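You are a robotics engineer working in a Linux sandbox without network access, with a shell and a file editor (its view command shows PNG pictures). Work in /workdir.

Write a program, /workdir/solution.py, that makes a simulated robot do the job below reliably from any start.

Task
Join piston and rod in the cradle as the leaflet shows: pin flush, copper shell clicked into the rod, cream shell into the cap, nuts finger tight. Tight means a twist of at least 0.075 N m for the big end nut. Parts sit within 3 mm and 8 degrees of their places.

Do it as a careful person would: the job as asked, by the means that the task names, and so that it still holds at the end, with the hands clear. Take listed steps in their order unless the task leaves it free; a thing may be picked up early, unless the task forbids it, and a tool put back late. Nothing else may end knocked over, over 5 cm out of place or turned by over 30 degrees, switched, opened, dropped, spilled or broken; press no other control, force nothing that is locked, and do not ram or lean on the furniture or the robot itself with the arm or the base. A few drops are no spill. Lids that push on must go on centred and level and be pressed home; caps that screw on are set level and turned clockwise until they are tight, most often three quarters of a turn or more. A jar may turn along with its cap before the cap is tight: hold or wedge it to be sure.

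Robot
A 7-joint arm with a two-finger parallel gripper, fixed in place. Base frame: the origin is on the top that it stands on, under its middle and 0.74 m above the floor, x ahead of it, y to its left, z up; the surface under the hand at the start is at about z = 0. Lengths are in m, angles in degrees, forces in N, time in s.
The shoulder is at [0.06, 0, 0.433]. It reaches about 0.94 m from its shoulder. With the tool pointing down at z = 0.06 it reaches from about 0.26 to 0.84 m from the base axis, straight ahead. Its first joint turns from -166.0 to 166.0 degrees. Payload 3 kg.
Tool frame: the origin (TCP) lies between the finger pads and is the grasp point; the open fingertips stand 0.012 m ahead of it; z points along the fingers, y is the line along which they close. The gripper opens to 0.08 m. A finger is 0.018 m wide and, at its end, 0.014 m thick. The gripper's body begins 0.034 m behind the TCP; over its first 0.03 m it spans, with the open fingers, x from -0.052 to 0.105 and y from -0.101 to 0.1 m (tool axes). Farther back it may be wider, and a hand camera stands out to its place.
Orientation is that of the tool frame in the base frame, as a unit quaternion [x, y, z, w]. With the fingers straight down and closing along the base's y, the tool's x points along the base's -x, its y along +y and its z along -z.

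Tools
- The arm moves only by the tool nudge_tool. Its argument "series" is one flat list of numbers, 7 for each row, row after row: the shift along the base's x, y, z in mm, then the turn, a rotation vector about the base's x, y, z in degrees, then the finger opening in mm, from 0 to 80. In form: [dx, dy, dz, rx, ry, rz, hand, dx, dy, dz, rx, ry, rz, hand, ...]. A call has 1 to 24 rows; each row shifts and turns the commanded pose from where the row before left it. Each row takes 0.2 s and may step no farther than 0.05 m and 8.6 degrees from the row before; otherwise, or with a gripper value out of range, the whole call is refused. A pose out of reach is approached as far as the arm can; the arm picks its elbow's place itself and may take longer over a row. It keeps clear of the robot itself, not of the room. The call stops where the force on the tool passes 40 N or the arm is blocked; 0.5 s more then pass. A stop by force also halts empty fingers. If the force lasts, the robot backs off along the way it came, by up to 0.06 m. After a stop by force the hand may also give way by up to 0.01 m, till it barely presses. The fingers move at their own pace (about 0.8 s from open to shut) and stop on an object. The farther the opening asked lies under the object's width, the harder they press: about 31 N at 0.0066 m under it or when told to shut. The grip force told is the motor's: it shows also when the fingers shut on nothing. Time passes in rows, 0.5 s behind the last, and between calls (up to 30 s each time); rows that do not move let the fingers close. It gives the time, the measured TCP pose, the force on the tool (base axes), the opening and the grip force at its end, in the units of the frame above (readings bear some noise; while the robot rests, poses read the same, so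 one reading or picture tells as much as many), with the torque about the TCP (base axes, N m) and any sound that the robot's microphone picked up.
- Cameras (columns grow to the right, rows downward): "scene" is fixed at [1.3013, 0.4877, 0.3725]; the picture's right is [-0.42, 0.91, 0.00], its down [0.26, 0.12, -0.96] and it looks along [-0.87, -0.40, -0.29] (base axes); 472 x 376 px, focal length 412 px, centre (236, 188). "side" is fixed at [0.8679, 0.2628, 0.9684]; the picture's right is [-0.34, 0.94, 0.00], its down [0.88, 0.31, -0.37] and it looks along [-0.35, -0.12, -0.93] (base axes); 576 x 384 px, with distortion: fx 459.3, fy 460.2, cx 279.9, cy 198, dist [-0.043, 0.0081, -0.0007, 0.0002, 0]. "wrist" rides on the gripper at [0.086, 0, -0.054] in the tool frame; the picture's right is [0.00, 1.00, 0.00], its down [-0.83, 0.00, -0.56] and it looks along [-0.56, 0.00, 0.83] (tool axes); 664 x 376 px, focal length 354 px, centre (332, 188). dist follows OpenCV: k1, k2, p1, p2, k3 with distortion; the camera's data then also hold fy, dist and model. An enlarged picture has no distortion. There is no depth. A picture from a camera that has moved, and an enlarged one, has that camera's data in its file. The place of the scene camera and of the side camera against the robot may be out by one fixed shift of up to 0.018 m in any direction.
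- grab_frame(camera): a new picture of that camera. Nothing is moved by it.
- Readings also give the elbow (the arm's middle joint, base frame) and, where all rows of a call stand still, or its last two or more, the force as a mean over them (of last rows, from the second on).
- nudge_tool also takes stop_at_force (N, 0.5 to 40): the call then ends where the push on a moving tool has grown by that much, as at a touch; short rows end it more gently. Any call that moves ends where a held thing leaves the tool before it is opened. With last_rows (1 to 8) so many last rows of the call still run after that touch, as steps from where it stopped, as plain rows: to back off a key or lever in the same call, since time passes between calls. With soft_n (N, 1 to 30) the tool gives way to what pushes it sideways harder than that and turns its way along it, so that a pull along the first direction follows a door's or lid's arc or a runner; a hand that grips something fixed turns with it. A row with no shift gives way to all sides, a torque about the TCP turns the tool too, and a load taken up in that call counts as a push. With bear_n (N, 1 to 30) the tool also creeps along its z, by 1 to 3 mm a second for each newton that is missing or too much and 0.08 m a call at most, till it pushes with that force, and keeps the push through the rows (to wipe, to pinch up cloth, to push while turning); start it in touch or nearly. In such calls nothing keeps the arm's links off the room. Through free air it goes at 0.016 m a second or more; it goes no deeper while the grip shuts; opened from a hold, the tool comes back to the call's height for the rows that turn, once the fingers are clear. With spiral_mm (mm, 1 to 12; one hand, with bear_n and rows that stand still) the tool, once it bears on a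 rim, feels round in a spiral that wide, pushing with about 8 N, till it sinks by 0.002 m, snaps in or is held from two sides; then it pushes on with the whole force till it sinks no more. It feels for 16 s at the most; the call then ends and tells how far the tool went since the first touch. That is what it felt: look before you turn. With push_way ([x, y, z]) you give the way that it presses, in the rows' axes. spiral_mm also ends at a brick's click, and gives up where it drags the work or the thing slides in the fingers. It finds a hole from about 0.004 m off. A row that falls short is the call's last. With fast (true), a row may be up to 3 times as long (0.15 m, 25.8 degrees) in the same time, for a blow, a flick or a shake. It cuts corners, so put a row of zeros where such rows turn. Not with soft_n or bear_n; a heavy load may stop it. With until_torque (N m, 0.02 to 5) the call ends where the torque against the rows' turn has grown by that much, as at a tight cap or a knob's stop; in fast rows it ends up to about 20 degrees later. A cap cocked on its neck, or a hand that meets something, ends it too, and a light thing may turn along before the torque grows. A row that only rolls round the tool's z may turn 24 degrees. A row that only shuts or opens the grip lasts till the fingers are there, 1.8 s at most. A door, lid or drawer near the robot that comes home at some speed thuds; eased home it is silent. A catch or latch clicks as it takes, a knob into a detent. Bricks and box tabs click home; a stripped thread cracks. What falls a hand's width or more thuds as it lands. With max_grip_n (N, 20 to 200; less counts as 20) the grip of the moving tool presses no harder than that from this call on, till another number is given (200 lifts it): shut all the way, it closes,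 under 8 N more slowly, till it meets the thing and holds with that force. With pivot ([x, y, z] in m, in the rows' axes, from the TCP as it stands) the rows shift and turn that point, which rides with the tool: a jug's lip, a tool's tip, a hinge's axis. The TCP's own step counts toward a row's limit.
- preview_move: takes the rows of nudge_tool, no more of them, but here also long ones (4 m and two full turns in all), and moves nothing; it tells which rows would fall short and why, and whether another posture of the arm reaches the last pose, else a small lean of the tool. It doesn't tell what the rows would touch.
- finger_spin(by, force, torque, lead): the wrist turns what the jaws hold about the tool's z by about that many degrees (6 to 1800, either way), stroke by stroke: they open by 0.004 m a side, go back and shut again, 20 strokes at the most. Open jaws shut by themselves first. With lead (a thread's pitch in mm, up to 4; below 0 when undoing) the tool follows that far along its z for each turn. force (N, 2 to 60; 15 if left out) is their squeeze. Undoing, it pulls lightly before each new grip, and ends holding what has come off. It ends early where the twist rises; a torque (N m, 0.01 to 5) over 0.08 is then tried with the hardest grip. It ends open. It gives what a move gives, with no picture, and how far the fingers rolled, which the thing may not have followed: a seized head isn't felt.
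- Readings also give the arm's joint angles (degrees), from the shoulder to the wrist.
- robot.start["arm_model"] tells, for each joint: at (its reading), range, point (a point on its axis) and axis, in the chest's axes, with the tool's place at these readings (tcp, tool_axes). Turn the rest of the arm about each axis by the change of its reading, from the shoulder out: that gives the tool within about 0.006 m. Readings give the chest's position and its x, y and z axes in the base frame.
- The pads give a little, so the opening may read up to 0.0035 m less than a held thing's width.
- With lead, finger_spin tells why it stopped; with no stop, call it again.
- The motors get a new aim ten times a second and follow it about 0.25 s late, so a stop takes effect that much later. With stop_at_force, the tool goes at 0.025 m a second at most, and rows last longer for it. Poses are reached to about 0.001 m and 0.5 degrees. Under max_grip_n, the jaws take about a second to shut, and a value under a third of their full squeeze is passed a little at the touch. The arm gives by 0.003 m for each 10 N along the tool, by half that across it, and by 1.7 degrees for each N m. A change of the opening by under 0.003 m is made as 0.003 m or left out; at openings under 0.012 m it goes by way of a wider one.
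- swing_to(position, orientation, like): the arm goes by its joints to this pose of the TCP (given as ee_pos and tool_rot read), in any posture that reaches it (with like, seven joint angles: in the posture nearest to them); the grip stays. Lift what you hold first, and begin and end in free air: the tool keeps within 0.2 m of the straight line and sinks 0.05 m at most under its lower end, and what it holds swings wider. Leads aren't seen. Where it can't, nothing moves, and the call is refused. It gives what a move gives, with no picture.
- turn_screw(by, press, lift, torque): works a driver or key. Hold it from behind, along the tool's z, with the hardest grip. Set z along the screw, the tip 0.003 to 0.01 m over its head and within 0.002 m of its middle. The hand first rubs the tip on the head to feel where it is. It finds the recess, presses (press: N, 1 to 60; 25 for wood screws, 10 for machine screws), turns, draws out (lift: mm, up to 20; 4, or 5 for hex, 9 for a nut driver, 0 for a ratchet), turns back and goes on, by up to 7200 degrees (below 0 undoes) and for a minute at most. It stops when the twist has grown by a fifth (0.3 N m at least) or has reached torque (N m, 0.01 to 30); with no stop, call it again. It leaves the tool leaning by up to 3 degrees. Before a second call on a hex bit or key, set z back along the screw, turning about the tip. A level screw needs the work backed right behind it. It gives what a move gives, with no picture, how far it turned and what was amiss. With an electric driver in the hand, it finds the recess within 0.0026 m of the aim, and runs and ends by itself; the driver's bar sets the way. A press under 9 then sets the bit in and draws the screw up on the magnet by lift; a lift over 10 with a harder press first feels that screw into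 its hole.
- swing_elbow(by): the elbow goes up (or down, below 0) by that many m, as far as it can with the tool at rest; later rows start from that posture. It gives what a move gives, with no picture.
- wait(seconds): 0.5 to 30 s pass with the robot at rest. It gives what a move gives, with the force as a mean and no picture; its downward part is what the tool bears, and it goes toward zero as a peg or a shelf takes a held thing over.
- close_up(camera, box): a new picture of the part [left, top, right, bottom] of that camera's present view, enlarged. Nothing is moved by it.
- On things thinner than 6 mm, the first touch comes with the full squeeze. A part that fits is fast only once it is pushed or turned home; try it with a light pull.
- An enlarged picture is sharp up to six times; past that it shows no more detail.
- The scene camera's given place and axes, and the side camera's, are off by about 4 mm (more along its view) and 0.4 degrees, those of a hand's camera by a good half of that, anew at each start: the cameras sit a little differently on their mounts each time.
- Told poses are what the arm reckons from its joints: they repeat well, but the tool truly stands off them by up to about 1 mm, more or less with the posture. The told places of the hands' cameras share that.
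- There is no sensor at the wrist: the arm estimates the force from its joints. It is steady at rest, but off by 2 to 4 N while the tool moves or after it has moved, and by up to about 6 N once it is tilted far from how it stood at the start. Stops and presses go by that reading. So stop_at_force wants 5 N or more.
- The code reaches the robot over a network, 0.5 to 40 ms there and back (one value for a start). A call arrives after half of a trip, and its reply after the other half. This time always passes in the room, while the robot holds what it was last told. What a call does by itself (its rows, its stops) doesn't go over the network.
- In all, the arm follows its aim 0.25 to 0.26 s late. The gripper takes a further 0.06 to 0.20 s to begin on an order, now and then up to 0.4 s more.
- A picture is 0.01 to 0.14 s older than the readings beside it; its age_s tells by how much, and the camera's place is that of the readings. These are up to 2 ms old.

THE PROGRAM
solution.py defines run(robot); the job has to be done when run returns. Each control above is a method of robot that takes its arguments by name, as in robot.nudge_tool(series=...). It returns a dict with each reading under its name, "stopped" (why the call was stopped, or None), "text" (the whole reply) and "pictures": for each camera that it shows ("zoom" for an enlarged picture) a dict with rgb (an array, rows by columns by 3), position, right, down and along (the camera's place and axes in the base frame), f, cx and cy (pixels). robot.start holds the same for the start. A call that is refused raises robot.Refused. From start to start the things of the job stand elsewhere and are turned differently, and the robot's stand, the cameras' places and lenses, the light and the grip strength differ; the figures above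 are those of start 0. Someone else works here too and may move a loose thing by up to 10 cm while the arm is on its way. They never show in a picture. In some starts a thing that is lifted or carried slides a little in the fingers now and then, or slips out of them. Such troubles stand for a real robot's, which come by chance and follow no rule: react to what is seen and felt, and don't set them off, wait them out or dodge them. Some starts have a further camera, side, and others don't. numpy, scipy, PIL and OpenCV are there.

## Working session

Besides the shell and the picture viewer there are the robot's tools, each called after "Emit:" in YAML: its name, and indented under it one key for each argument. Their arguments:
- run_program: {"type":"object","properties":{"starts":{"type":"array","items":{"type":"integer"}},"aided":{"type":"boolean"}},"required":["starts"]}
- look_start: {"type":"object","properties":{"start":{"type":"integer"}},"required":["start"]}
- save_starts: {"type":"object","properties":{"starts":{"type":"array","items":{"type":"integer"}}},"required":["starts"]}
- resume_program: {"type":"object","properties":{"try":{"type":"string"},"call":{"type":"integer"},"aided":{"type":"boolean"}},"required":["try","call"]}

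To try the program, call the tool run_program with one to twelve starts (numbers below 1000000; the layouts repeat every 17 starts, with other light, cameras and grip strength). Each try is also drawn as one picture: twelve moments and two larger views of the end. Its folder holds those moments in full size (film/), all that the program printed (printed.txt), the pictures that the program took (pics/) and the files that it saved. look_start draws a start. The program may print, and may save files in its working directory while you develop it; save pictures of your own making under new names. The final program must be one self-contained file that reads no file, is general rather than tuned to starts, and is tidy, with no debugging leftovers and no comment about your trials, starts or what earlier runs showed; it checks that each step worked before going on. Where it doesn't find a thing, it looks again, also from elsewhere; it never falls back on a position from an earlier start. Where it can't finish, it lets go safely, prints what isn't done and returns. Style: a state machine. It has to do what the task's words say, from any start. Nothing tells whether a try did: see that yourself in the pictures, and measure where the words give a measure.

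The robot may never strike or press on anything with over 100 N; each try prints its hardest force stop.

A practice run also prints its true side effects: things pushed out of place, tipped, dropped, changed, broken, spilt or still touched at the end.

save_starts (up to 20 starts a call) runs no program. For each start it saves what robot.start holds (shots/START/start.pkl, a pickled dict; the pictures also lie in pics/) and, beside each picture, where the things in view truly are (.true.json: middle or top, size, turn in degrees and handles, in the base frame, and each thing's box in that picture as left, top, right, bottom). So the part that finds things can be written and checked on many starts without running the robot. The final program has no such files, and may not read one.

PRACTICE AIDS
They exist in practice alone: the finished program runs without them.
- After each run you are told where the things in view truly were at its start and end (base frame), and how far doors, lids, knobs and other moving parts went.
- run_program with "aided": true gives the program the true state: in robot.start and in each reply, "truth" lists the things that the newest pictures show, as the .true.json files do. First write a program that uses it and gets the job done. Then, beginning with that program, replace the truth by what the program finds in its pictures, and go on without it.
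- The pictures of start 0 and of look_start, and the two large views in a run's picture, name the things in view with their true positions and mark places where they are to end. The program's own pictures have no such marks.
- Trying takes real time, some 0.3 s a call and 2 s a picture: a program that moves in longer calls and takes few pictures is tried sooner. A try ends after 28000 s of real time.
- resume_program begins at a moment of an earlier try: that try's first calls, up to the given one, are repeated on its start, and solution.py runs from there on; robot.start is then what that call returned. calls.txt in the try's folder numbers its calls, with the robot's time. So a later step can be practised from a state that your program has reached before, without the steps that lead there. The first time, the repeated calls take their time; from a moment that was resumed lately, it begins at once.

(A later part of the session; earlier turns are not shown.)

```bash
cd /workdir && cat src/f_sight.py src/g_hand.py
```

```text
# ------------------------------------------------------------------------------------- sight

@dataclass
class Fit:
    evidence: float
    agreement: float
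    pose: np.ndarray


class Sight:
    """Finds and measures things with the hand camera."""

    def __init__(self, arm, bench):
        self.arm, self.bench = arm, bench

    def heading(self, T):
        return np.degrees(np.arctan2(T[1, 0], T[0, 0]))

    def find_cradle(self):
        """Look down from high up, bearing by bearing, until the cradle shows."""
        arm = self.arm
        unknown = STAND + Boxes([[-1000, 1000, -1000, 1000, -100, 290]])
        arm.glide(moved(arm.pose, EZ * max(0.38 - arm.pose[2, 3], 0)), step=40)
        ahead = np.degrees(np.arctan2(arm.pose[1, 3], arm.pose[0, 3]))
        for reach, bearing in product((0.5, 0.68), sorted(range(-80, 121, 40), key=lambda b: abs(b - ahead))):
            target = apply(turn(z=bearing), reach * EX)
            arm.travel_to_best([arm.camera_at(target, 520, bearing, dip) for dip in (75, 85)], [0, 0], unknown)
            view = arm.picture()
            for spot in green_spots(view):
                T = match(CRADLE, [pose(spot) @ turn(z=a) for a in range(0, 360, 4)], view, 70, 3)[0]
                close = arm.picture(apply(T, CRADLE.middle), 0.14)
                T = match(CRADLE, [T @ turn(z=a) for a in range(-6, 7)], close, 20, 1.5)[0]
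                T = refine(CRADLE, T, [close], spread([5, 5, 3], [0.3, 0.3, 2]), (2, 1.5, 1, 0.7))
                if agreement(CRADLE, T, [close]) > 0.6:
                    self.bench.fixture.pose = pose(T[:3, 3] * [1, 1, 0]) @ turn(z=self.heading(T))
                    return
        raise Setback('the cradle is nowhere to be seen')

    def calibrate(self):
        """Measure the cradle from several sides, and with it how the camera sits on the hand."""
        arm, bench = self.arm, self.bench
        target, views = apply(bench.cradle, [0, 0.01, 0.05]), []
        ways = list(product((230, 280), range(0, 360, 20), (45, 60, 75)))
        for k in range(4):
            tools = [arm.camera_at(target, *way) for way in ways]
            costs = [way[0] / 100 + sum(4 * np.exp(-apart(T, view.tool)[1] / 40) for view in views)
                     for way, T in zip(ways, tools)]
            arm.travel_to_best(tools, costs, bench.obstacles())
            views.append(arm.picture(target, 0.11))
        arm.set_grip(30)
        tips = arm.picture(apply(arm.pose, [0.005, 0, 0.003]), 0.02), fingertips(arm.opening)
        arm.set_grip(80)
        arm.correction, bench.fixture.pose = calibrate(bench.cradle, views, *tips)
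        if agreement(CRADLE, bench.cradle, views) < 0.65 or agreement(tips[1], np.eye(4), tips[:1]) < 0.35:
            arm.correction = np.eye(4)
            raise Setback('the pictures of the cradle do not agree')

    def overview(self, x, y, heading=0, dip=90):
        """A fine picture of the bench round a place given in the cradle's frame."""
        arm, bench = self.arm, self.bench
        ways = list(product((290, 330, 380), (0, 180, 30, -30, 150, 210, 90, 270), range(dip, dip - 31, -10)))
        tools = [arm.camera_at(apply(bench.cradle, [x * MM, y * MM, 0]), far, self.heading(bench.cradle) + heading + a, down)
                 for far, a, down in ways]
        costs = [far / 30 + 4 * abs(np.sin(np.radians(a))) + (dip - down) / 8 for far, a, down in ways]
        arm.travel_to_best(tools, costs, bench.obstacles())
        return arm.mosaic()

    def unexplained(self, view):
        """Which edges of a picture lie where parts can be, and belong to nothing that is known."""
        bench, pixels = self.bench, np.argwhere(view.edges)[:, ::-1]
        points = view.on_plane(pixels, bench.ground(view.on_plane(pixels, 0.01))[:, None] + 4 * MM)
        known = (bench.things() + LINES.at(bench.cradle) + view.hand.grown(2).at(view.pose)).grown(3)
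        x, y, _ = apply(inverse(bench.cradle), points).T / MM
        return (abs(x) < 590) & (-232 < y) & (y < 160) & ~known.block(view.eye, points)

    def candidates(self, part, view, guesses, radius, count):
        """The likeliest unlike poses of a part, within radius mm of the guesses."""
        shape, others, unlike = part.shape, self.bench.scenery(part), []
        for T in match(shape, guesses, view, radius, max(1, shape.radius / MM / 20))[:200]:
            if len(unlike) < count and all(apart(T @ twin, other)[1] > 20 for other in unlike for twin in part.twins):
                unlike.append(T)
        poses = [match(shape, T @ wobbles(shape), view, 4, 0.8)[0] for T in unlike]
        poses = [refine(shape, T, [view], spread(4, 6), (1.5, 1, 0.7, 0.4), others, sway=0) for T in poses]
        return sorted(poses, key=lambda T: -evidence(shape, T, [view], others))

    def look(self, middle, radius, ways, costs, earlier=()):
        """A picture of a sphere from one of the ways (distance, heading, dip), unlike the earlier views."""
        tools = [self.arm.camera_at(middle, *way) for way in ways]
        eyes = (tools @ self.arm.mount)[:, :3, 3]
        for view in earlier:
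            costs = costs + 6 * np.exp(-(angle(eyes - middle, view.eye - middle) / 40) ** 2)
        self.arm.travel_to_best(tools, costs, self.bench.obstacles())
        return self.arm.picture(middle, radius)

    def look_at(self, part, earlier=()):
        """A picture of a loose part from where least hides it."""
        near = max(135, 2.3 * part.shape.radius / MM + 30)
        ways = list(product((near, near + 50, near + 120, near + 180), range(0, 360, 20), (40, 56, 72)))
        things, points = self.bench.supports() + self.bench.things(part), apply(part.pose, part.shape.corners[::7]) + EZ * 2 * MM
        eyes = [(self.arm.camera_at(part.middle, *way) @ self.arm.mount)[:3, 3] for way in ways]
        costs = np.array([8 * things.block(eye, points).mean() + way[0] / 60 + abs(way[2] - 52) / 50
                          for way, eye in zip(ways, eyes)])
        return self.look(part.middle, part.shape.radius * 1.1 + 0.012, ways, costs, earlier)

    def fit(self, part, views, guess, doubt, reach=1.5, hosts=(), **options):
        """Refine a guess at a part's pose, with its hosts as anchors; returns the evidence, agreement and pose."""
        others, anchors = self.bench.scenery(part, *hosts), [(host.shape, host.pose) for host in hosts]
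        reaches = [r for r in (2, 1.5, 1, 0.7, 0.4, 0.25) if r <= reach]
        T = refine(part.shape, guess, views, doubt, reaches, others, anchors, **options)
        return Fit(evidence(part.shape, T, views, others + anchors), agreement(part.shape, T, views, others + anchors), T)

    def track(self, part, views, strays, radius, doubt, reach=1.5, **options):
        """Fit a part where it should be or, if the pictures clearly say so, in one of the stray poses."""
        fits = [self.fit(part, views, match(part.shape, strays, view, radius, 0.5, level=False)[0], doubt, 1, **options)
                for view in views]
        stray = max(fits, key=lambda fit: fit.evidence)
        expected = self.fit(part, views, part.pose, doubt, reach, **options)
        return stray if stray.evidence > expected.evidence + 0.15 * abs(expected.evidence) + 5 else expected

    def measure(self, part):
        """Measure a loose part from two sides; returns the views."""
        shape, others, fits = part.shape, self.bench.scenery(part), []
        views = [self.look_at(part)]
        guesses = np.concatenate([part.pose @ wobbles(shape), self.bench.lying(part, part.middle, anyhow=True)])
        for T in self.candidates(part, views[0], guesses, 15, 4):
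            if agreement(shape, T, [views[0]], others) > 0.5 or evidence(shape, T, [views[0]], others) > 60:
                if len(views) == 1:
                    part.pose = T
                    views.append(self.look_at(part, views))
                ray = unit(apply(T, shape.middle) - views[0].eye) * MM
                for guess in match(shape, [moved(T, ray * k) for k in np.arange(-20, 20, 0.5)], views[1], 1, 0.45)[:3:2]:
                    fits.append(self.fit(part, views, guess, spread(2, 4), 1))
        best = max(fits, key=lambda fit: fit.evidence, default=None)
        if not best or best.agreement < 0.55 or best.evidence < 100:
            raise Lost(part, 'is not where it seemed to be')
        part.pose = best.pose
        if shape is SHELL and (max(redness(view, part.pose) for view in views) > 0.5) != (part is self.bench.copper):
            raise Lost(part, 'was taken for the other shell')
        part.pose = self.bench.settled(part)
        return views

    def sightings(self, part, views):
        """Where a part may lie, going by some overviews: the likeliest places first, and tilted poses last."""
        shape, tried = part.shape, []
        spots = [(busy, view, view.on_plane(pixel, 0.025)) for view in views
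                 for pixel, busy in zip(*busy_spots(view, self.unexplained(view), shape.radius, 4))]
        spots.sort(key=lambda spot: -spot[0])
        for anyhow, count in ((False, 12), (True, 6)):
            found = [(self.candidates(part, view, self.bench.lying(part, spot, anyhow),
                                      max(0.7 * shape.radius / MM, 14), 1 + 2 * anyhow)[0], [view])
                     for busy, view, spot in spots[:count] if busy > 0.2 * spots[0][0]]
            for T, where in sorted(found, key=lambda pair: -evidence(shape, *pair)):
                middle = apply(T, shape.middle)
                if agreement(shape, T, where) > 0.58 and all(np.linalg.norm(middle - p) > 0.015 for p in tried):
                    tried.append(middle)
                    yield T

    def search(self, part, views):
        """Look closely wherever some overviews seem to show a part; returns whether it was there."""
        for part.pose in self.sightings(part, views):
            try:
                self.measure(part)
                return True
            except Setback:
                part.pose = None
        return False

    def survey(self):
        """Look the bench over, from ever other places, until no part is missing."""
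        bench = self.bench
        for first, y, heading, dip in [(-260, -40, 0, 90), (-200, -20, 0, 90), (-320, 20, 90, 65), (-260, -90, 30, 70)]:
            views = []
            for x in range(first, 431, 125):
                with suppress(Unreachable):
                    views.append(self.overview(x, y, heading, dip))
            if all(self.search(part, views) for part in bench.missing()):
                return
        raise Setback(f'the {bench.missing()[0].name} is nowhere to be seen')


# ---------------------------------------------------------------------------------- handling

@dataclass
class Plan:
    cost: float
    grasp: Grasp
    pick_posture: np.ndarray
    path: list                  # poses of the part, from free air to where it is let go
    place_posture: np.ndarray
    outcome: np.ndarray = None  # where a part that is only laid down will come to rest


class Hand:
    """Picks parts up, carries them and lets them go."""
    STANDOFF = shift(z=-42)

    def __init__(self, arm, bench, sight):
        self.arm, self.bench, self.sight = arm, bench, sight
        self.part = None
        self.plan = None
        self.hold = None        # the held part's pose in the tool's frame
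        self.origin = None      # where the held part was taken from

    def room(self, tools, opening, touched, without=()):
        """The room (mm) that the hand has at each pose; the fingers may meet the touched parts and graze the ground."""
        bench, tools = self.bench, np.reshape(tools, (-1, 4, 4))
        room = (HAND + WRIST).gap(tools, bench.obstacles(*without)) - 2
        free = room > 0
        tips = fingers(opening)
        room[free] = np.minimum(room[free], 2 * tips.gap(tools[free], bench.things(*touched, *without) + CHOCKS.at(bench.cradle)) - 2)
        room[free] = np.where(tips.gap(shift(z=3) @ tools[free], bench.supports()) > 1.5, room[free], 0)
        return room

    def costs(self, paths, openings, touched, without=()):
        """What it costs to take the tool along each path, and the posture at each path's beginning."""
        if not len(paths):
            return np.zeros(0), np.zeros((0, 7))
        paths, openings = np.array(paths), np.array(openings)
        room, costs, postures = np.full(len(paths), 30.0), np.full(len(paths), np.inf), np.zeros((len(paths), 7))
        for stage, opening in product(range(paths.shape[1])[::-1], set(openings)):
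            live = (room > 0) & (openings == opening)
            room[live] = np.minimum(room[live], self.room(paths[live, stage], opening, touched, without))
        live = room > 0
        if live.any():
            arm, obstacles = self.arm.kinematics, self.bench.obstacles(*without)
            q, strain = arm.postures(paths[live, -1], obstacles)
            for stage in range(paths.shape[1] - 1)[::-1]:
                q, reached = arm.solve(paths[live, stage], q, ease=0.02)
                strain = np.where(reached, np.maximum(strain, arm.strain(q)), np.inf)
            costs[live], postures[live] = strain + 3 * np.exp(-room[live] / 4), q
        return costs, postures

    def picks(self, part, grasps, hosts=()):
        """The grasps by which a part can be taken from where it lies, each with its cost and posture."""
        paths = [[part.pose @ grasp.tool @ shift(z=-back) for back in (42, 20, 0)] for grasp in grasps]
        costs, postures = self.costs(paths, [grasp.opening for grasp in grasps], [part, *hosts])
        return {grasp: (cost + grasp.cost, q) for grasp, cost, q in zip(grasps, costs, postures) if np.isfinite(cost)}

    def plans(self, part, picks, options, hosts=(), batch=150):
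        """Those of the options (grasp, path of the part, cost) that the arm can carry out, the cheap ones first."""
        options = sorted(((cost + picks[grasp][0], grasp, path) for grasp, path, cost in options if grasp in picks),
                         key=lambda option: option[0])
        for first in range(0, len(options), batch):
            some = options[first:first + batch]
            costs, postures = self.costs([np.array(path) @ grasp.tool for _, grasp, path in some],
                                         [grasp.opening for _, grasp, _ in some], hosts, [part])
            plans = [Plan(cost + more + 0.05 * np.abs(picks[grasp][1] - q).sum(), grasp, picks[grasp][1], path, q)
                     for (cost, grasp, path), more, q in zip(some, costs, postures) if np.isfinite(more)]
            yield from sorted(plans, key=lambda plan: plan.cost)

    def pick(self, part, plan):
        """Take a part by the plan's grasp, after a last look that it is still there, and lift it."""
        arm, grasp = self.arm, plan.grasp
        arm.travel(part.pose @ grasp.tool @ self.STANDOFF, plan.pick_posture, self.bench.obstacles())
        arm.set_grip(grasp.opening)
        view = arm.picture(part.middle, part.shape.radius + 0.01)
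        seen = self.sight.track(part, [view], [part.pose], 3, spread(0.7, 0.7), reach=1, sway=0)
        if seen.agreement < 0.45:
            raise Lost(part, 'has been moved')
        drift = (arm.pose - view.pose @ inverse(arm.mount))[:3, 3]
        self.origin = moved(part.pose, apply(seen.pose, part.shape.middle) - part.middle + drift)
        tool = self.origin @ grasp.tool
        arm.glide(tool @ shift(z=-28))
        if not arm.go(tool, step=2.5, stop_at_force=7) and apart(arm.pose, tool)[0] > 2:
            arm.glide(tool @ self.STANDOFF)
            raise Setback(f'the fingers met something on their way to the {part.name}')
        arm.set_grip(0)
        if not -5 < arm.opening - grasp.width < 2.5:
            arm.set_grip(grasp.opening)
            self.withdraw()
            raise Setback(f'the fingers did not get the {part.name}')
        self.part, self.plan, self.hold = part, plan, inverse(arm.pose) @ self.origin
        self.hold[1, 3] = inverse(grasp.tool)[1, 3]
        self.feel()
        self.move(moved(part.pose, EZ * 0.012), moved(part.pose, EZ * 0.03 - tool[:3, 2] * 0.012))

    def feel(self):
        """Make sure that the fingers still hold the part, and keep track of where it is."""
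        part = self.part
        if self.arm.opening < self.plan.grasp.width - 5:
            self.part = None
            raise Lost(part, 'has slipped out of the fingers')
        part.pose = self.arm.pose @ self.hold

    def move(self, *path, **options):
        """Take the held part straight through free air."""
        try:
            self.arm.glide(*[T @ inverse(self.hold) for T in path], **options)
        finally:
            self.feel()

    def push(self, *path, force=6):
        """Take the held part along a path on which it may meet something; returns the mm left to its end."""
        self.arm.go(*[T @ inverse(self.hold) for T in path], step=2.5, stop_at_force=force)
        self.feel()
        return apart(self.part.pose, path[-1])[0]

    def carry(self, place, posture):
        """Take the held part to a place in free air."""
        part = self.part
        try:
            self.arm.travel(place @ inverse(self.hold), posture, self.bench.obstacles(part), part.shape.boxes.at(self.hold))
        finally:
            self.feel()

    def aim(self, hosts=(), ahead=0.0):
        """Measure how the part sits in the fingers, in one picture with the things that it is to meet."""
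        arm, part = self.arm, self.part
        self.feel()
        view = arm.picture(part.middle, part.shape.radius + 0.008 + ahead)
        grip, ray = inverse(self.hold), unit(part.middle - view.eye) * MM
        strays = [moved(arm.pose @ turn(y=a) @ self.hold, ray * k) for a in range(-21, 22, 3) for k in range(-6, 7, 3)]
        seen = self.sight.track(part, [view], strays, 10, spread([1.5, 0.4, 1.5], [0.5, 3, 0.5]), hosts=hosts, about=grip)
        if seen.agreement < 0.4:
            raise Setback(f'the {part.name} has shifted in the fingers')
        self.hold = inverse(arm.pose) @ seen.pose
        self.feel()

    def set_down(self, place):
        """Lower the held part onto the bench and let it go."""
        self.push(moved(place, -EZ * 0.3 * MM), force=5)
        self.release(10)
        self.withdraw()

    def put_back(self):
        self.carry(moved(self.origin, EZ * 0.03), self.plan.pick_posture)
        self.set_down(self.origin)

    def release(self, gap=8):
        self.arm.set_grip(self.plan.grasp.width + gap)
        self.part = None

    def withdraw(self, distance=40):
        self.arm.glide(self.arm.aim @ shift(z=-distance))

    def reach(self, paths, costs, opening, touched):
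        """Bring the empty fingers to the beginning of the cheapest of some paths of the tool; returns that path."""
        more, postures = self.costs(paths, [opening] * len(paths), touched)
        best = np.argmin(more + costs + 0.1 * np.abs(postures - self.arm.q).sum(1))
        if not np.isfinite(more[best]):
            raise Setback(f'the fingers cannot get at the {touched[0].name}')
        self.arm.travel(paths[best][0], postures[best], self.bench.obstacles())
        self.arm.set_grip(opening)
        return paths[best]
```

```bash
cd /workdir && cat src/h_steps.py src/i_job.py
```

```text
# ------------------------------------------------------------------------------------- steps

def tilt_of(tool):
    """How far the fingers lean from straight down; below zero where the camera is then under the hand."""
    return np.copysign(angle(tool[:3, 2], -EZ), tool[2, 0])


class Step:
    """One step of the leaflet: where a part belongs, how it gets there and how that is checked."""
    approach = ()               # the part's poses on its way in, relative to its seat
    TRIES = [(0, 0), (0, 0), (0.8, 0), (-0.8, 0), (0, 0.8), (0, -0.8)]     # mm beside the aim

    def __init__(self, job, part, hosts=()):
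        self.arm, self.bench, self.sight, self.hand = job.arm, job.bench, job.sight, job.hand
        self.part, self.hosts = part, hosts

    def seats(self):
        """The poses in which the part is fitted."""
        raise NotImplementedError

    def suits(self, tool):
        """What it costs to hold the part with this pose of the tool in the seat's frame; None if it won't do."""
        return 0

    def plan(self):
        options = [(grasp, [seat @ stage @ twin for stage in self.approach], cost)
                   for twin, grasp in product(self.part.twins, self.part.grasps)
                   if (cost := self.suits(twin @ grasp.tool)) is not None for seat in self.seats()]
        picks = self.hand.picks(self.part, list(dict.fromkeys(grasp for grasp, _, _ in options)), self.near_hosts())
        return next(self.hand.plans(self.part, picks, options, self.hosts), None)

    def near_hosts(self):
        """The hosts, if the part already lies on them."""
        return self.hosts if any(apart(self.part.pose, seat)[0] < 35 for seat in self.seats()) else ()

    def prepare(self):
        """Measure what this step needs; returns the step that can be done now, with its plan."""
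        self.sight.measure(self.part)
        plan = self.plan()
        return (self, plan) if plan else LayDown(self, self.part).prepare()

    def enter(self, hover, goal, slack, ahead=0.012):
        """Take the held part from where it hovers into a fit, aiming anew for as long as it does not go in."""
        hand, way = self.hand, unit((goal - hover)[:3, 3])
        for aside in self.TRIES:
            hand.move(hover)
            hand.aim(self.hosts, ahead)
            if hand.room(goal @ inverse(hand.hold), hand.plan.grasp.opening, self.hosts, [self.part])[0] <= -3:
                raise Setback(f'the {self.part.name} sits too crooked in the fingers')
            offset = aligning(EZ, way)[:3, :2] @ aside * MM
            hand.move(moved(hover, offset + way * 1.5 * MM))
            left = hand.push(moved(goal, offset))
            print('enter', self.part.name, aside, round(left, 2))
            if left < slack:
                return
        hand.move(hover)
        raise Setback(f'the {self.part.name} does not go in')

    def inspect(self, ways, doubt, strays):
        """Measure the part in its seat from two of the ways; returns its shift (mm) and turn (degrees) from there."""
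        part, seat, views = self.part, self.seats()[0], []
        part.pose = seat
        ways = np.array(list(product(*ways))) + [0, self.sight.heading(self.bench.cradle), 0]
        for _ in range(2):
            views.append(self.sight.look(part.middle, part.shape.radius + 0.012, ways, ways[:, 0] / 60, views))
        seen = self.sight.track(part, views, seat @ np.array(strays), 4, doubt, hosts=self.hosts)
        if seen.agreement < 0.45:
            raise Lost(part, 'is not in its place')
        part.pose = seen.pose
        error = inverse(seat) @ part.pose
        print('inspect', part.name, error[:3, 3] / MM, Rotation.from_matrix(error[:3, :3]).as_rotvec(degrees=True))
        return error[:3, 3] / MM, Rotation.from_matrix(error[:3, :3]).as_rotvec(degrees=True)

    def require(self, condition, fault):
        if not condition:
            raise Setback(f'the {self.part.name} {fault}')

    def finish(self):
        self.part.fitted = True

    def join(self, host):
        """Count the part as a piece of its host from now on."""
        host.shape = host.shape.joined(self.part.shape, inverse(host.pose) @ self.seats()[0])
        self.part.pose, self.part.fitted = None, True


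class SeatPiston(Step):
    approach = shift(y=-35, z=30), shift(z=13), shift()

    def seats(self):
        return [self.bench.cradle @ PISTON_SEAT]

    def suits(self, tool):
        return abs(tilt_of(tool) + 24) / 20 if tool[1, 2] > 0.1 and tilt_of(tool) > -50 else None

    def fit(self, plan):
        _, hover, seat = plan.path
        self.enter(hover, seat @ shift(z=-0.7), 3)
        self.hand.release()
        self.hand.withdraw()

    def check(self):
        off, turned = self.inspect([(160, 210), range(-20, 201, 20), (45, 60)], spread(1.5, [2, 2, 4]),
                                   [shift(z=z) @ T for z in (0, 4) for T in wobbles(PISTON)])
        self.require(np.linalg.norm(off) < 2.2 and np.linalg.norm(turned) < 4, 'does not sit squarely in the cup')


class StandRod(Step):
    approach = (turn(x=ROD_LEAN) @ shift(y=-12, z=50) @ turn(x=3), turn(x=ROD_LEAN) @ shift(z=29) @ turn(x=3),
                turn(x=ROD_LEAN + 3), shift())

    def seats(self):
        return [pose(apply(self.bench.piston.pose, EZ * PIN_HEIGHT * MM), (self.bench.cradle @ ROD_SEAT)[:3, :3])]

    def suits(self, tool):
        return abs(abs(tilt_of(tool)) - 72) / 15 + 2 * (tilt_of(tool) < 0) if 55 < abs(tilt_of(tool)) < 95 else None

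    def fit(self, plan):
        _, hover, upright, seat = plan.path
        self.enter(hover, upright, 2.5)
        axis = self.seats()[0][:3, 0]
        left = self.hand.push(*[pose(seat[:3, 3]) @ turn(*axis * a) @ pose(R=seat[:3, :3]) for a in (8, 6, 4, 2, 0.7)], force=8)
        print('lean', left, apart(self.part.pose, seat))
        if apart(self.part.pose, seat)[1] > 4:
            self.hand.move(upright, hover)
            raise Setback('the rod does not go into the fork')
        self.hand.release()
        self.hand.withdraw()

    def check(self):
        off, turned = self.inspect([(210, 260), [*range(-40, 61, 20), *range(120, 221, 20)], (20, 35)], spread(1.5, 2),
                                   [turn(x, y, z) for x, y, z in product(range(-6, 7, 2), repeat=3)])
        self.require(np.linalg.norm(off) < 2.8 and np.linalg.norm(turned) < 5, 'does not stand as it should')


class InsertPin(Step):
    approach = shift(x=-75, z=15), shift(x=-58), shift(x=-27)

    def seats(self):
        return [self.bench.piston.pose @ shift(z=PIN_HEIGHT) @ twin for twin in HALF_TURNS]

    def suits(self, tool):
        if tool[0, 3] < 0 < tool[0, 2] and -34 < tilt_of(tool) < -14:
            return abs(tilt_of(tool) + 20) / 10 + 4 * abs(tool[2, 1])

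    def fit(self, plan):
        _, hover, inside = plan.path
        self.enter(hover, inside, 3, 0)
        self.hand.release()
        self.hand.withdraw()
        self.push_home()

    def push_home(self):
        """Push with shut fingertips until they meet the piston's boss, which leaves the pin flush with it."""
        arm, paths, costs = self.arm, [], []
        seat = max(self.seats(), key=lambda seat: seat[:3, 0] @ (seat - self.part.pose)[:3, 3])
        along, proud = seat[:3, 0], apart(seat, self.part.pose)[0]
        for tilt, roll in product(range(36, 81, 4), (0, 180)):
            tool = turn(y=180 - tilt) @ turn(z=roll)
            tips = apply(tool, fingertips(0).corners)
            nose = tips[tips[:, 0].argmax()] * [1, 0, 1]
            paths.append([seat @ shift(x=-PIN_LENGTH / 2 - back) @ pose(-nose) @ tool for back in (50, 0)])
            costs.append(abs(tilt - 64) / 20)
        start, home = self.hand.reach(paths, costs, 0, [self.part, *self.hosts])
        arm.glide(moved(home, -along * (proud + 5) * MM))
        arm.go(moved(home, along * 1 * MM), step=2.5, stop_at_force=6)
        print('pin left', (home - arm.pose)[:3, 3] @ along / MM)
        arm.glide(start)
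        arm.set_grip(60)

    def check(self):
        for pushes_left in (2, 1, 0):
            off, _ = self.inspect([(140, 190), (30, 45, 135, 150), (20, 35)], spread([3, 0.1, 0.1], 0.1),
                                  [shift(x=x) for x in range(-36, 37)])
            if abs(off[0]) < 1.8:
                return
            self.require(pushes_left, 'is not flush')
            self.push_home()


class ClickShell(Step):
    approach = shift(z=45), shift(z=26), shift(z=2.5)

    def __init__(self, job, part, host, seat):
        super().__init__(job, part, [host])
        self.host, self.seat = host, seat
        self.snapped = False

    def seats(self):
        seat = self.host.pose @ self.seat
        return [seat] if self.host.fitted or angle(seat[:3, 2], EZ) < 3 else []

    def prepare(self):
        if not self.host.fitted:
            self.sight.measure(self.host)
        if self.seats():
            self.sight.measure(self.part)
            if plan := self.plan():
                return self, plan
        host_to_blame = not self.host.fitted and (not self.seats() or self.hand.picks(self.part, self.part.grasps))
        return LayDown(self, self.host if host_to_blame else self.part).prepare()

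    def fit(self, plan):
        _, hover, above = plan.path
        self.arm.sounds = ''
        self.enter(hover, above, 2.5)
        self.hand.release(4)
        self.press(above @ shift(z=-2.5) @ plan.grasp.tool)

    def press(self, tool):
        """Press the shell home with the shut fingertips."""
        arm = self.arm
        arm.glide(tool @ shift(z=-14))
        arm.set_grip(0)
        if not arm.sounds:
            arm.press(tool @ shift(z=4), 36)
        self.snapped = bool(arm.sounds)
        arm.glide(tool @ shift(z=-45))
        arm.set_grip(60)

    def check(self):
        for presses_left in (2, 1, 0):
            off, turned = self.inspect([(140, 190), range(0, 360, 20), (40, 55)], spread(1.5, [5, 1, 1]),
                                       [shift(z=z) @ turn(x=a) for z in range(5) for a in range(-24, 25, 3)])
            self.require(abs(off[0]) < 2.5 and np.abs(turned).max() < 7, 'lies askew')
            if off[2] < (0.9 if self.snapped else 0.5):
                return
            self.require(presses_left, 'does not click in')
            tools = [self.seats()[0] @ grasp.tool for grasp in self.part.grasps]
            self.arm.sounds = ''
            self.press(self.hand.reach([[T @ shift(z=-45), T] for T in tools], 0, 0, [self.part, self.host])[-1])

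    def finish(self):
        self.join(self.host)


class FitCap(Step):
    approach = shift(z=62), shift(z=STUD_TOP - ROD_LENGTH + 4), shift()

    def seats(self):
        return [self.bench.rod.pose @ shift(z=ROD_LENGTH)]

    def suits(self, tool):
        tilt = tilt_of(tool)
        return abs(tilt - 64) / 15 + 3 * (tilt < 0) if 0 < tilt < 85 or -50 < tilt < -30 else None

    def fit(self, plan):
        _, hover, seat = plan.path
        self.enter(hover, seat @ shift(z=-0.5), 4)
        self.hand.release()
        self.hand.withdraw()

    def check(self):
        off, turned = self.inspect([(150, 200), [*range(-40, 41, 20), *range(140, 221, 20)], (20, 35)], spread(1.5, 2),
                                   [shift(z=z) @ turn(x=a) for z in range(0, 25, 2) for a in range(-9, 10, 3)])
        self.require(np.linalg.norm(off) < 2 and np.linalg.norm(turned) < 4, 'does not sit down on the rod')

    def finish(self):
        self.join(self.bench.rod)


class RunNut(Step):
    approach = shift(z=45), shift(z=14), shift()
    START = 8.0                 # mm over its seat at which the nut meets the stud
    TIGHT = 0.15                # N m

    def __init__(self, job, part, side):
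        super().__init__(job, part, [job.bench.rod])
        self.side = side
        self.tight = False

    def seats(self):
        return [self.bench.rod.pose @ shift(y=self.side * STUD_Y, z=ROD_LENGTH + CAP_HEIGHT + NUT_HEIGHT / 2)]

    def suits(self, tool):
        return 3 * abs(tool[1, 1]) if tool[2, 2] < -0.99 else None

    def spin(self, by):
        reply = self.arm.call('finger_spin', by=by, lead=PITCH, torque=self.TIGHT)
        self.arm.aim, self.arm.grip = self.arm.pose, self.arm.opening
        print('spin', by, (inverse(self.seats()[0]) @ self.arm.pose)[:3, 3] / MM, self.roll(), {k: v for k, v in reply.items() if k not in ('text', 'pictures', 'ee_pos', 'tool_rot', 'elbow', 'chest position', 'chest axes')})
        return reply

    def roll(self):
        x, y = (inverse(self.seats()[0]) @ self.arm.pose)[:2, 1]
        return np.degrees(np.arctan2(y, x))

    def height(self):
        """How far the nut stands over its seat, seen from where the hand is."""
        part, seat = self.part, self.seats()[0]
        view = self.arm.picture(seat[:3, 3], 0.025)
        strays = [seat @ shift(z=z) @ turn(z=a) for z in range(11) for a in range(0, 60, 10)]
        seen = self.sight.track(part, [view], strays, 1, spread([0.4, 0.4, 2], [2, 2, 10]), hosts=self.hosts)
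        part.pose = seen.pose
        print('nut at', (inverse(seat) @ part.pose)[:3, 3] / MM, seen.agreement)
        return (inverse(seat) @ part.pose)[2, 3] / MM

    def fit(self, plan):
        arm, (_, hover, seat) = self.arm, plan.path
        self.enter(hover, seat @ shift(z=self.START - 2), 3.5, 0.015)
        self.hand.part = None
        axis = seat @ inverse(self.hand.hold)
        self.spin(1440)
        height = self.height()
        seat = self.seats()[0]
        centre = (inverse(seat) @ axis)[:3, 3] / MM
        across = 180 * round(self.roll() / 180)
        start = (self.roll() + 25) % 60 - 25
        for k in range(24):
            arm.grip = 21
            arm.glide(seat @ shift(centre[0], centre[1], height + 12) @ turn(z=across + start - 90) @ turn(y=180))
            reply = self.spin(start + 25)
            height, start = max(height - (start + 25) * PITCH / 360, 0), 35
            if k % 6 == 5 or reply['stopped']:
                self.height()
            if k == 0 or reply['stopped']:
                print(reply['text'])
            if reply['stopped']:
                break
        self.hand.withdraw()

    def check(self):
        off, _ = self.inspect([(140, 190), range(0, 360, 20), (20, 35)], spread([0.5, 0.5, 2], [2, 2, 15]),
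                              [shift(z=z) @ turn(z=a) for z in range(11) for a in range(0, 60, 10)])
        self.require(off[2] < 0.9, 'is not down on the cap')

    def finish(self):
        self.join(self.bench.rod)


class LayDown(Step):
    """Lays a part down in another place or attitude, from which a step can be done."""

    def __init__(self, step, part):
        super().__init__(step, part)
        self.step = step

    def prepare(self):
        plan = self.plan()
        self.require(plan, 'cannot be got at')
        return self, plan

    def holds(self, picks, rest):
        """The best ways (cost, grasp, attitude, rest) to hold the part over level ground in or near a rest."""
        part, ways = self.part, []
        about = pose(part.shape.middle)
        for up in np.unique(np.round([(rest @ twin)[2, :3] for twin in part.twins], 4) + 0, axis=0):
            lying = aligning(up, EZ)
            for grasp, lean in product(picks, (0, 5, -5, 10, -10, 15, -15, 20, -20)):
                attitude = lying @ about @ turn(*grasp.tool[:3, 1] * lean) @ inverse(about)
                tool = moved(attitude, -EZ * apply(attitude, part.shape.corners)[:, 2].min()) @ grasp.tool
                if tool[2, 2] < -0.4:
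                    room = (HAND + WRIST).gap(tool, LEVEL)[0] - 2
                    if room > 1 and fingers(grasp.opening).gap(tool, LEVEL)[0] > -1:
                        ways.append((picks[grasp][0] + abs(lean) / 5 + 3 * np.exp(-room / 4), grasp, attitude, lying, lean))
        return sorted(ways, key=lambda way: way[0])[:6]

    def prospect(self, place):
        """What the step would cost with the part in some place."""
        before, self.part.pose = self.part.pose, place
        plan = self.step.plan()
        self.part.pose = before
        return plan.cost if plan else np.inf

    def plan(self):
        part, bench = self.part, self.bench
        picks = self.hand.picks(part, part.grasps + part.other_grasps, self.step.near_hosts())
        spots, detours = bench.free_spots(part), []
        for rest in part.rests:
            options, places = [], {}
            for (_, grasp, attitude, lying, lean), (cost, spot), yaw in product(self.holds(picks, rest), spots, range(0, 360, 30)):
                frame = pose(spot) @ turn(z=yaw) @ pose(-apply(lying, part.shape.middle))
                low = bench.rested(part.shape, frame @ attitude)
                path = [moved(low, EZ * 0.04), low]
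                places[id(path)] = bench.rested(part.shape, frame @ lying)
                options.append((grasp, path, cost + abs(lean) / 5))
            tried, good = set(), []
            for plan in self.hand.plans(part, picks, options):
                plan.outcome = places[id(plan.path)]
                key = plan.outcome.round(3).tobytes()
                if key not in tried:
                    tried.add(key)
                    if len(tried) == 1:
                        detours.append((angle(plan.outcome[2, :3], part.pose[2, :3]) < 10, len(detours), plan))
                    if np.isfinite(prospect := self.prospect(plan.outcome)):
                        good.append((plan.cost + prospect, len(good), plan))
                    if len(good) == 5 or len(tried) == 40:
                        break
            if good:
                return min(good)[-1]
        return min(detours)[-1] if detours else None

    def fit(self, plan):
        low = plan.path[-1]
        self.hand.move(moved(low, EZ * 8 * MM))
        self.hand.set_down(low)
        self.part.pose = plan.outcome

    def check(self):
        self.sight.measure(self.part)

    def finish(self):
        """Laying a part down completes no step."""


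# ------------------------------------------------------------------------------ state machine

class Job:
    """The states of the job; each does its work and returns the next one."""
    PATIENCE = 8                # rounds that one step of the leaflet may take

    def __init__(self, robot):
        self.arm, self.bench = Arm(robot), Bench()
        self.sight = Sight(self.arm, self.bench)
        self.hand = Hand(self.arm, self.bench, self.sight)
        bench = self.bench
        self.steps = [SeatPiston(self, bench.piston, [bench.fixture]),
                      StandRod(self, bench.rod, [bench.piston, bench.fixture]),
                      InsertPin(self, bench.pin, [bench.piston, bench.rod]),
                      ClickShell(self, bench.copper, bench.rod, shift(z=ROD_LENGTH)),
                      ClickShell(self, bench.cream, bench.cap, turn(y=180)),
                      FitCap(self, bench.cap, [bench.rod]),
                      RunNut(self, bench.nuts[0], 1),
                      RunNut(self, bench.nuts[1], -1)]
        self.task = self.plan = None
        self.oriented = False
        self.rounds = Counter()

    def run(self):
        state = self.orient
        while state:
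            try:
                state = state()
            except Setback as setback:
                print(f'Setback: {setback}.')
                if isinstance(setback, Lost):
                    setback.part.pose, setback.part.fitted = None, False
                state = self.recover

    def undone(self):
        return [step for step in self.steps if not step.part.fitted]

    def orient(self):
        self.sight.find_cradle()
        self.sight.calibrate()
        self.oriented = True
        return self.choose

    def choose(self):
        if not self.undone():
            return self.review
        step = self.undone()[0]
        self.rounds[step] += 1
        if self.rounds[step] > self.PATIENCE:
            return self.leave
        if self.bench.missing():
            self.sight.survey()
        self.task, self.plan = step.prepare()
        return self.fetch

    def fetch(self):
        self.hand.pick(self.task.part, self.plan)
        self.hand.carry(self.plan.path[0], self.plan.place_posture)
        self.hand.aim()
        return self.fit

    def fit(self):
        self.task.fit(self.plan)
        return self.check

    def check(self):
        self.task.check()
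        self.task.finish()
        return self.choose

    def review(self):
        """Make sure that the later steps have not undone the first ones."""
        for step in self.steps[:3]:
            step.check()
        return self.leave

    def recover(self):
        self.rounds['setbacks'] += 1
        if self.rounds['setbacks'] > 3 * self.PATIENCE:
            return self.leave
        if self.hand.part:
            self.hand.put_back()
        return self.choose if self.oriented else self.orient

    def leave(self):
        with suppress(Setback):
            if self.hand.part:
                self.hand.put_back()
        with suppress(Setback):
            self.sight.overview(0, -40)
        undone = ', '.join(step.part.name for step in self.undone())
        print(f'Not fitted: {undone}.' if undone else 'Piston and rod are joined.')


def run(robot):
    Job(robot).run()
```

```bash
cd /workdir && cat dev/harness.py dev/off.py dev/ed.py dev/lay.py dev/t16.py
```

```text
# ======================= dev harness
import pickle, time, os, sys, traceback
from PIL import Image
np.set_printoptions(precision=2, suppress=True, linewidth=200)
BASE_CALLS = 0
class Proxy:
    def __init__(self, robot, n):
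        self._r, self.n, self.start, self.Refused = robot, n, robot.start, robot.Refused
        self.truth = {}
    def __getattr__(self, name):
        def f(**a):
            self.n += 1
            t = time.time()
            r = getattr(self._r, name)(**a)
            if name not in ('close_up', 'grab_frame'):
                ser = np.reshape(a['series'], (-1, 7)) if 'series' in a else None
                opts = {k: v for k, v in a.items() if k not in ('series', 'position', 'orientation', 'like')}
                std = ('clock', 'ee_pos', 'tool_rot', 'force', 'wrist_torque', 'opening', 'grasp_force', 'joint', 'elbow', 'chest', 'truth', 'mean force', 'stops so far')
                extra = [l for l in r['text'].splitlines() if not l.startswith(std) and l != r['stopped']]
                if VERBOSE and name != 'swing_to' or extra or r['stopped']:
                    print(f' #{self.n} {name}', '' if ser is None else f'{ser[:, :6].sum(0)} g{ser[-1, 6]:.0f}', opts or '',
                      np.array(r['ee_pos']) * 1000, 'F', r['force'], 'T', r['wrist_torque'], f"o{r['opening']*1000:.1f}/{r['grasp_force']}",
                      np.round(r['joint angles']).astype(int).tolist() if name == 'swing_to' else '', (r['stopped'] or '').replace('the force on the tool changed by as much as was asked; the commanded pose now lies on the row', 'FORCE')[:200], extra or '')
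            return r
        return f
VERBOSE = False
def draw(view, things):
    im = view.rgb.copy()
    for k, (shape, T) in enumerate(things):
        pts, _ = view.visible(shape, T, things[:k] + things[k + 1:], count=500)
        for x, y in view.project(apply(T, pts)):
            im[int(round(y)), int(round(x))] = (255, 0, 255) if k else (0, 255, 0)
    return im
_picture = Arm.picture
def picture(self, *a, **k):
    v = _picture(self, *a, **k); v.n = self.robot.n; return v
Arm.picture = picture
def overlay(self, part, views, T):
    for v in views:
        Image.fromarray(draw(v, [(part.shape, T)] + self.bench.scenery(part))).save(f'ov_{v.n:04d}.jpg', quality=90)
_track = Sight.track
def track(self, part, views, *a, **k):
    f = _track(self, part, views, *a, **k)
    d = inverse(part.pose) @ f.pose
    print(f'  track {part.name} {[v.n for v in views]} {f.agreement:.2f}/{f.evidence:.0f} moved', (apply(d, part.shape.middle) - part.shape.middle) / MM, Rotation.from_matrix(d[:3, :3]).as_rotvec(degrees=True), 'sway', (views[-1].pose - views[-1].nominal)[:3, 3] / MM)
    overlay(self, part, views, f.pose)
    return f
Sight.track = track
_measure = Sight.measure
def measure(self, part):
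    before = part.middle
    try: views = _measure(self, part)
    except Setback as e:
        print('  measure failed', e, self.arm.robot.n, apply(inverse(self.bench.cradle), before) / MM); raise
    o = self.bench.scenery(part)
    print(f'  measure {part.name} {[v.n for v in views]} {agreement(part.shape, part.pose, views, o):.2f}/{evidence(part.shape, part.pose, views, o):.0f}', apply(inverse(self.bench.cradle), part.middle) / MM, 'up', part.pose[2, :3], 'moved', (part.middle - before) / MM)
    overlay(self, part, views, part.pose)
    return views
Sight.measure = measure
def save(job):
    a = job.arm
    pickle.dump(dict(start={k: v for k, v in a.robot.start.items() if k != 'truth'}, corr=a.correction, aim=a.aim, grip=a.grip, cradle=job.bench.cradle,
        parts=[(p.pose, p.fitted) for p in job.bench.parts], solids=[p.shape.solids if len(p.shape.solids) != len(q.shape.solids) else None for p, q in zip(job.bench.parts, Bench().parts)]), open(f'state_{a.robot.n}.pkl', 'wb'))
    print('== saved', a.robot.n, 't', a.reply['clock'], 'real', round(time.time() - T0), 'cpu', round(time.process_time()))
T0 = time.time()
def begin(robot, cls, path=None):
    if not path:
        return cls(Proxy(robot, 0))
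    st = pickle.load(open('/workdir/runs/' + path, 'rb'))
    p = Proxy(robot, int(path.split('_')[-1][:-4])); now = p.start; p.start = st['start']
    job = cls(p); job.arm.read(now); job.arm.correction, job.arm.aim, job.arm.grip, job.bench.fixture.pose = st['corr'], st['aim'], st['grip'], st['cradle']
    for part, (T, f) in zip(job.bench.parts, st['parts']): part.pose, part.fitted = T, f
    for part, s in zip(job.bench.parts, st['solids']):
        if s: part.shape = Shape(s)
    job.oriented = True
    return job
def from_truth(job, things):
    b = job.bench; nuts = list(b.nuts)
    names = {'slipper piston': b.piston, 'forged rod': b.rod, 'big end cap': b.cap, 'copper rod shell': b.copper, 'cream cap shell': b.cream, 'bright piston pin': b.pin}
    h = job.sight.heading(b.cradle)
    for t in things:
        p = nuts.pop() if t['name'] == 'big end nut' else names.get(t['name'])
        if not p: continue
        R = turn(z=t['yaw']) @ p.rests[0]
        if p is b.rod: R = turn(z=h + (t['yaw'] - h - 83 + 90) % 180 - 90) @ ON_FACE
        if p is b.pin: R = turn(z=h)
        p.pose = pose(t['centre']) @ R @ pose(-p.shape.middle)
class Dev(Job):
    def choose(self):
        save(self)
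        nxt = super().choose()
        if nxt == self.fetch:
            p = self.plan
            print('plan', type(self.task).__name__, self.task.part.name, f'cost {p.cost:.1f} w{p.grasp.width} tilt {tilt_of(self.task.part.pose @ p.grasp.tool):.0f} > {tilt_of(p.path[-1] @ p.grasp.tool):.0f}', np.degrees(p.pick_posture).round(), np.degrees(p.place_posture).round())
        return nxt
    def recover(self):
        if self.rounds['setbacks'] >= MAX_SETBACKS: return self.leave
        return super().recover()
MAX_SETBACKS = 8
def run(robot):
    try: begin(robot, Dev).run()
    except Exception: print(traceback.format_exc(), show=True)
def why(job, tools, opening, touched, without=()):
    b = job.bench
    obs = dict(table=TABLE.at(b.cradle), board=BOARD.at(b.cradle), stand=STAND, **{n: B.at(b.cradle) for n, B in dict(rails=RAILS, chocks=CHOCKS, fixture=FIXTURE, bolts=BOLTS, leaflet=LEAFLET).items()}, **{p.name: p.shape.boxes.at(p.pose) for p in b.known(*without)})
    for T in tools:
        out = [(bn, n, round(float(g), 1)) for bn, body in dict(hand=HAND, wrist=WRIST, fingers=fingers(opening)).items() for n, B in obs.items()
               if (g := body.gap(T, B)[0]) < 2.5 and not (bn == 'fingers' and (n in [p.name for p in touched] or n in ('table', 'board') and g > -1.5))]
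        print('   ', out, job.arm.kinematics.postures(T, b.obstacles(*without))[1])
import builtins
_log = []
def print(*a, show=False):
    open('log.txt', 'a').write(' '.join(map(str, a)) + '\n')
    if show or str(a[0]).startswith(('Setback', 'Not fitted', 'Piston and')): builtins.print(*a)
_redness = redness
def redness(v, T):
    r = _redness(v, T); print('  redness', round(float(r), 2)); return r
"""offline access to a run's pictures: R=Run('023_start9'); R.view(55), R.mosaic(26), R.bench"""
import glob, json, pickle, sys, time
sys.path.insert(0,'/workdir/dev')
from sol import *
from PIL import Image
from t7 import load, draw
np.set_printoptions(precision=2, suppress=True, linewidth=200)
class Run:
    def __init__(s, name, state=None):
        s.d='/workdir/runs/'+name
        s.calls=[int(l.split()[0]) for l in open(s.d+'/calls.txt') if l.split()[-1] in ('close_up','grab_frame')]
        s.files=dict(zip(s.calls,sorted((f for f in glob.glob(s.d+'/pics/*.png') if '/000_' not in f),key=lambda f:int(f.split('/')[-1].split('_')[0]))))
        fs=sorted(glob.glob(s.d+'/state_*.pkl'),key=lambda f:int(f.split('_')[-1][:-4]))
        s.st=pickle.load(open(s.d+f'/state_{state}.pkl' if state else fs[-1],'rb'))
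        s.bench=Bench(); s.bench.fixture.pose=s.st['cradle']
        for p,(T,f) in zip(s.bench.parts,s.st['parts']): p.pose,p.fitted=T,f
        for p,x in zip(s.bench.parts,s.st.get('solids',[])):
            if x: p.shape=Shape(x)
        s.sight=Sight(None,s.bench)
    def wrap(s,p,opening=80):
        v=View(p,s.st['corr']); v.hand=fingers(opening).grown(0.4).at(inverse(MOUNT@s.st['corr'])); return v
    def view(s,n,opening=80): return s.wrap(load(s.files[n]),opening)
    def mosaics(s): 
        out=[];skip=0
        for n in s.calls:
            if n>skip and all(n+k in s.files for k in range(4)): out.append(n+3); skip=n+3
        return out
    def mosaic(s,n):
        t=[load(s.files[k]) for k in range(n-3,n+1)]
        halves=[stitch(*[x['rgb'].swapaxes(0,1) for x in t[k:k+2]]).swapaxes(0,1) for k in (0,2)]
        return s.wrap({**t[0],'rgb':stitch(*halves)})
def show(items,out='/tmp/m.png',cols=3,crop=None):
    ims=[]
    for v,things in items:
        rgb=v.rgb; v.rgb=np.uint8(np.clip(255*(np.clip(rgb,0,255)/255)**0.7,0,255)); im=draw(v,things); v.rgb=rgb
        if im.shape[1]>700:
            x,y=np.clip(v.project(apply(things[0][1],things[0][0].middle)).astype(int),[166,94],v.size-[166,94])
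            im=cv2.resize(im[y-94:y+94,x-166:x+166],None,fx=2,fy=2,interpolation=cv2.INTER_NEAREST)
        ims.append(im)
    while len(ims)%cols: ims.append(ims[0]*0)
    Image.fromarray(np.vstack([np.hstack(ims[k:k+cols]) for k in range(0,len(ims),cols)])).save(out)
def sub(path, old, new, n=1):
    s=open(path).read()
    assert s.count(old)>=1, (path, old)
    open(path,'w').write(s.replace(old,new,n))
def between(path, a, b, new):
    s=open(path).read()
    i=s.index(a); j=s.index(b,i+1) if b else len(s)
    open(path,'w').write(s[:i]+new+s[j:])
import pickle,json,numpy as np
CR={0:(.449,.173,45),1:(.343,.35,45),2:(.449,.244,45),3:(.245,.44,90),4:(.414,.279,45),5:(.44,.005,0),6:(.414,.279,45),7:(.414,.279,45),8:(.414,.279,45),9:(.414,.209,45),10:(.272,.421,45),11:(.44,-.145,0),12:(.414,.279,45),13:(.345,.44,90),14:(.379,.315,45),15:(.272,.35,45),16:(.343,.279,45)}
def things(i):
    th={}
    for c in ['side','scene','wrist']:
        for t in json.load(open(f'/workdir/shots/{i}/pics/000_{c}.true.json'))['things']:
            if 'size' in t: th[(t['name'],tuple(t['centre']))]=t
    return list(th.values())
if __name__=='__main__':
  for i in range(17):
    x,y,a=CR[i]; c,s=np.cos(np.radians(a)),np.sin(np.radians(a))
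    f=lambda p:(round((c*(p[0]-x)+s*(p[1]-y))*1000),round((-s*(p[0]-x)+c*(p[1]-y))*1000))
    out=[]
    for t in things(i):
        n={'slipper piston':'P','forged rod':'R','big end cap':'Cap','copper rod shell':'Cu','cream cap shell':'Cr','big end nut':'N'}.get(t['name'])
        if n: out.append(f"{n}{f(t['centre'])}z{round(t['centre'][2]*1000)}y{round((t['yaw']-a+90)%180-90)}"+(f"T{t['tilt']}" if t['tilt'] and n!='R' else ''))
    print(i,'base',f((0,0)),' '.join(out).replace(', ',','))
import sys; sys.path.insert(0,'/workdir')
from solution import *
import lay
def steps(job):
    b=job.bench
    return [SeatPiston(job,b.piston),StandRod(job,b.rod,[b.piston]),InsertPin(job, b.pin, [b.piston, b.rod]),ClickShell(job, b.copper, b.rod, shift(z=ROD_LENGTH)),ClickShell(job, b.cream, b.cap, turn(y=180)),FitCap(job,b.cap,[b.rod]),RunNut(job,b.nuts[0],1),RunNut(job,b.nuts[1],-1)]
def d(job,part,plan):
    return plan and f"c{plan.cost:.1f} tilt {tilt_of(part.pose @ plan.grasp.tool):.0f}>{tilt_of(plan.path[-1] @ plan.grasp.tool):.0f} w{plan.grasp.width}"
for i in map(int,sys.argv[1:]):
    class R: start=pickle.load(open(f'/workdir/shots/{i}/start.pkl','rb')); Refused=Exception
    job=Dev(R); b=job.bench; x,y,a=lay.CR[i]; b.cradle=pose([x,y,0])@turn(z=a); from_truth(job,lay.things(i))
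    for step in steps(job):
        for k in range(4):
            t=time.time(); plan=step.plan()
            if plan: break
            part=step.part
            if part is b.cream and (not step.seats() or job.hand.picks(part,part.grasps)): part=b.cap
            lp=LayDown(job,part,step).plan()
            print(i,'  lay',part.name,round(time.time()-t,1),d(job,part,lp), lp and (apply(inverse(b.cradle)@lp.outcome,part.shape.middle)/MM).round(), lp and round(apart(lp.outcome,lp.path[-1])[1]), lp and lp.outcome[2,:3].round(1))
            if not lp: break
            part.pose=lp.outcome
        print(i,step.part.name,round(time.time()-t,1),d(job,step.part,plan),flush=True)
        step.part.pose=step.seats()[0]; step.part.fitted=True
        if step.part is b.cream: b.cream.pose=None; b.cap.shape=LINED_CAP
```

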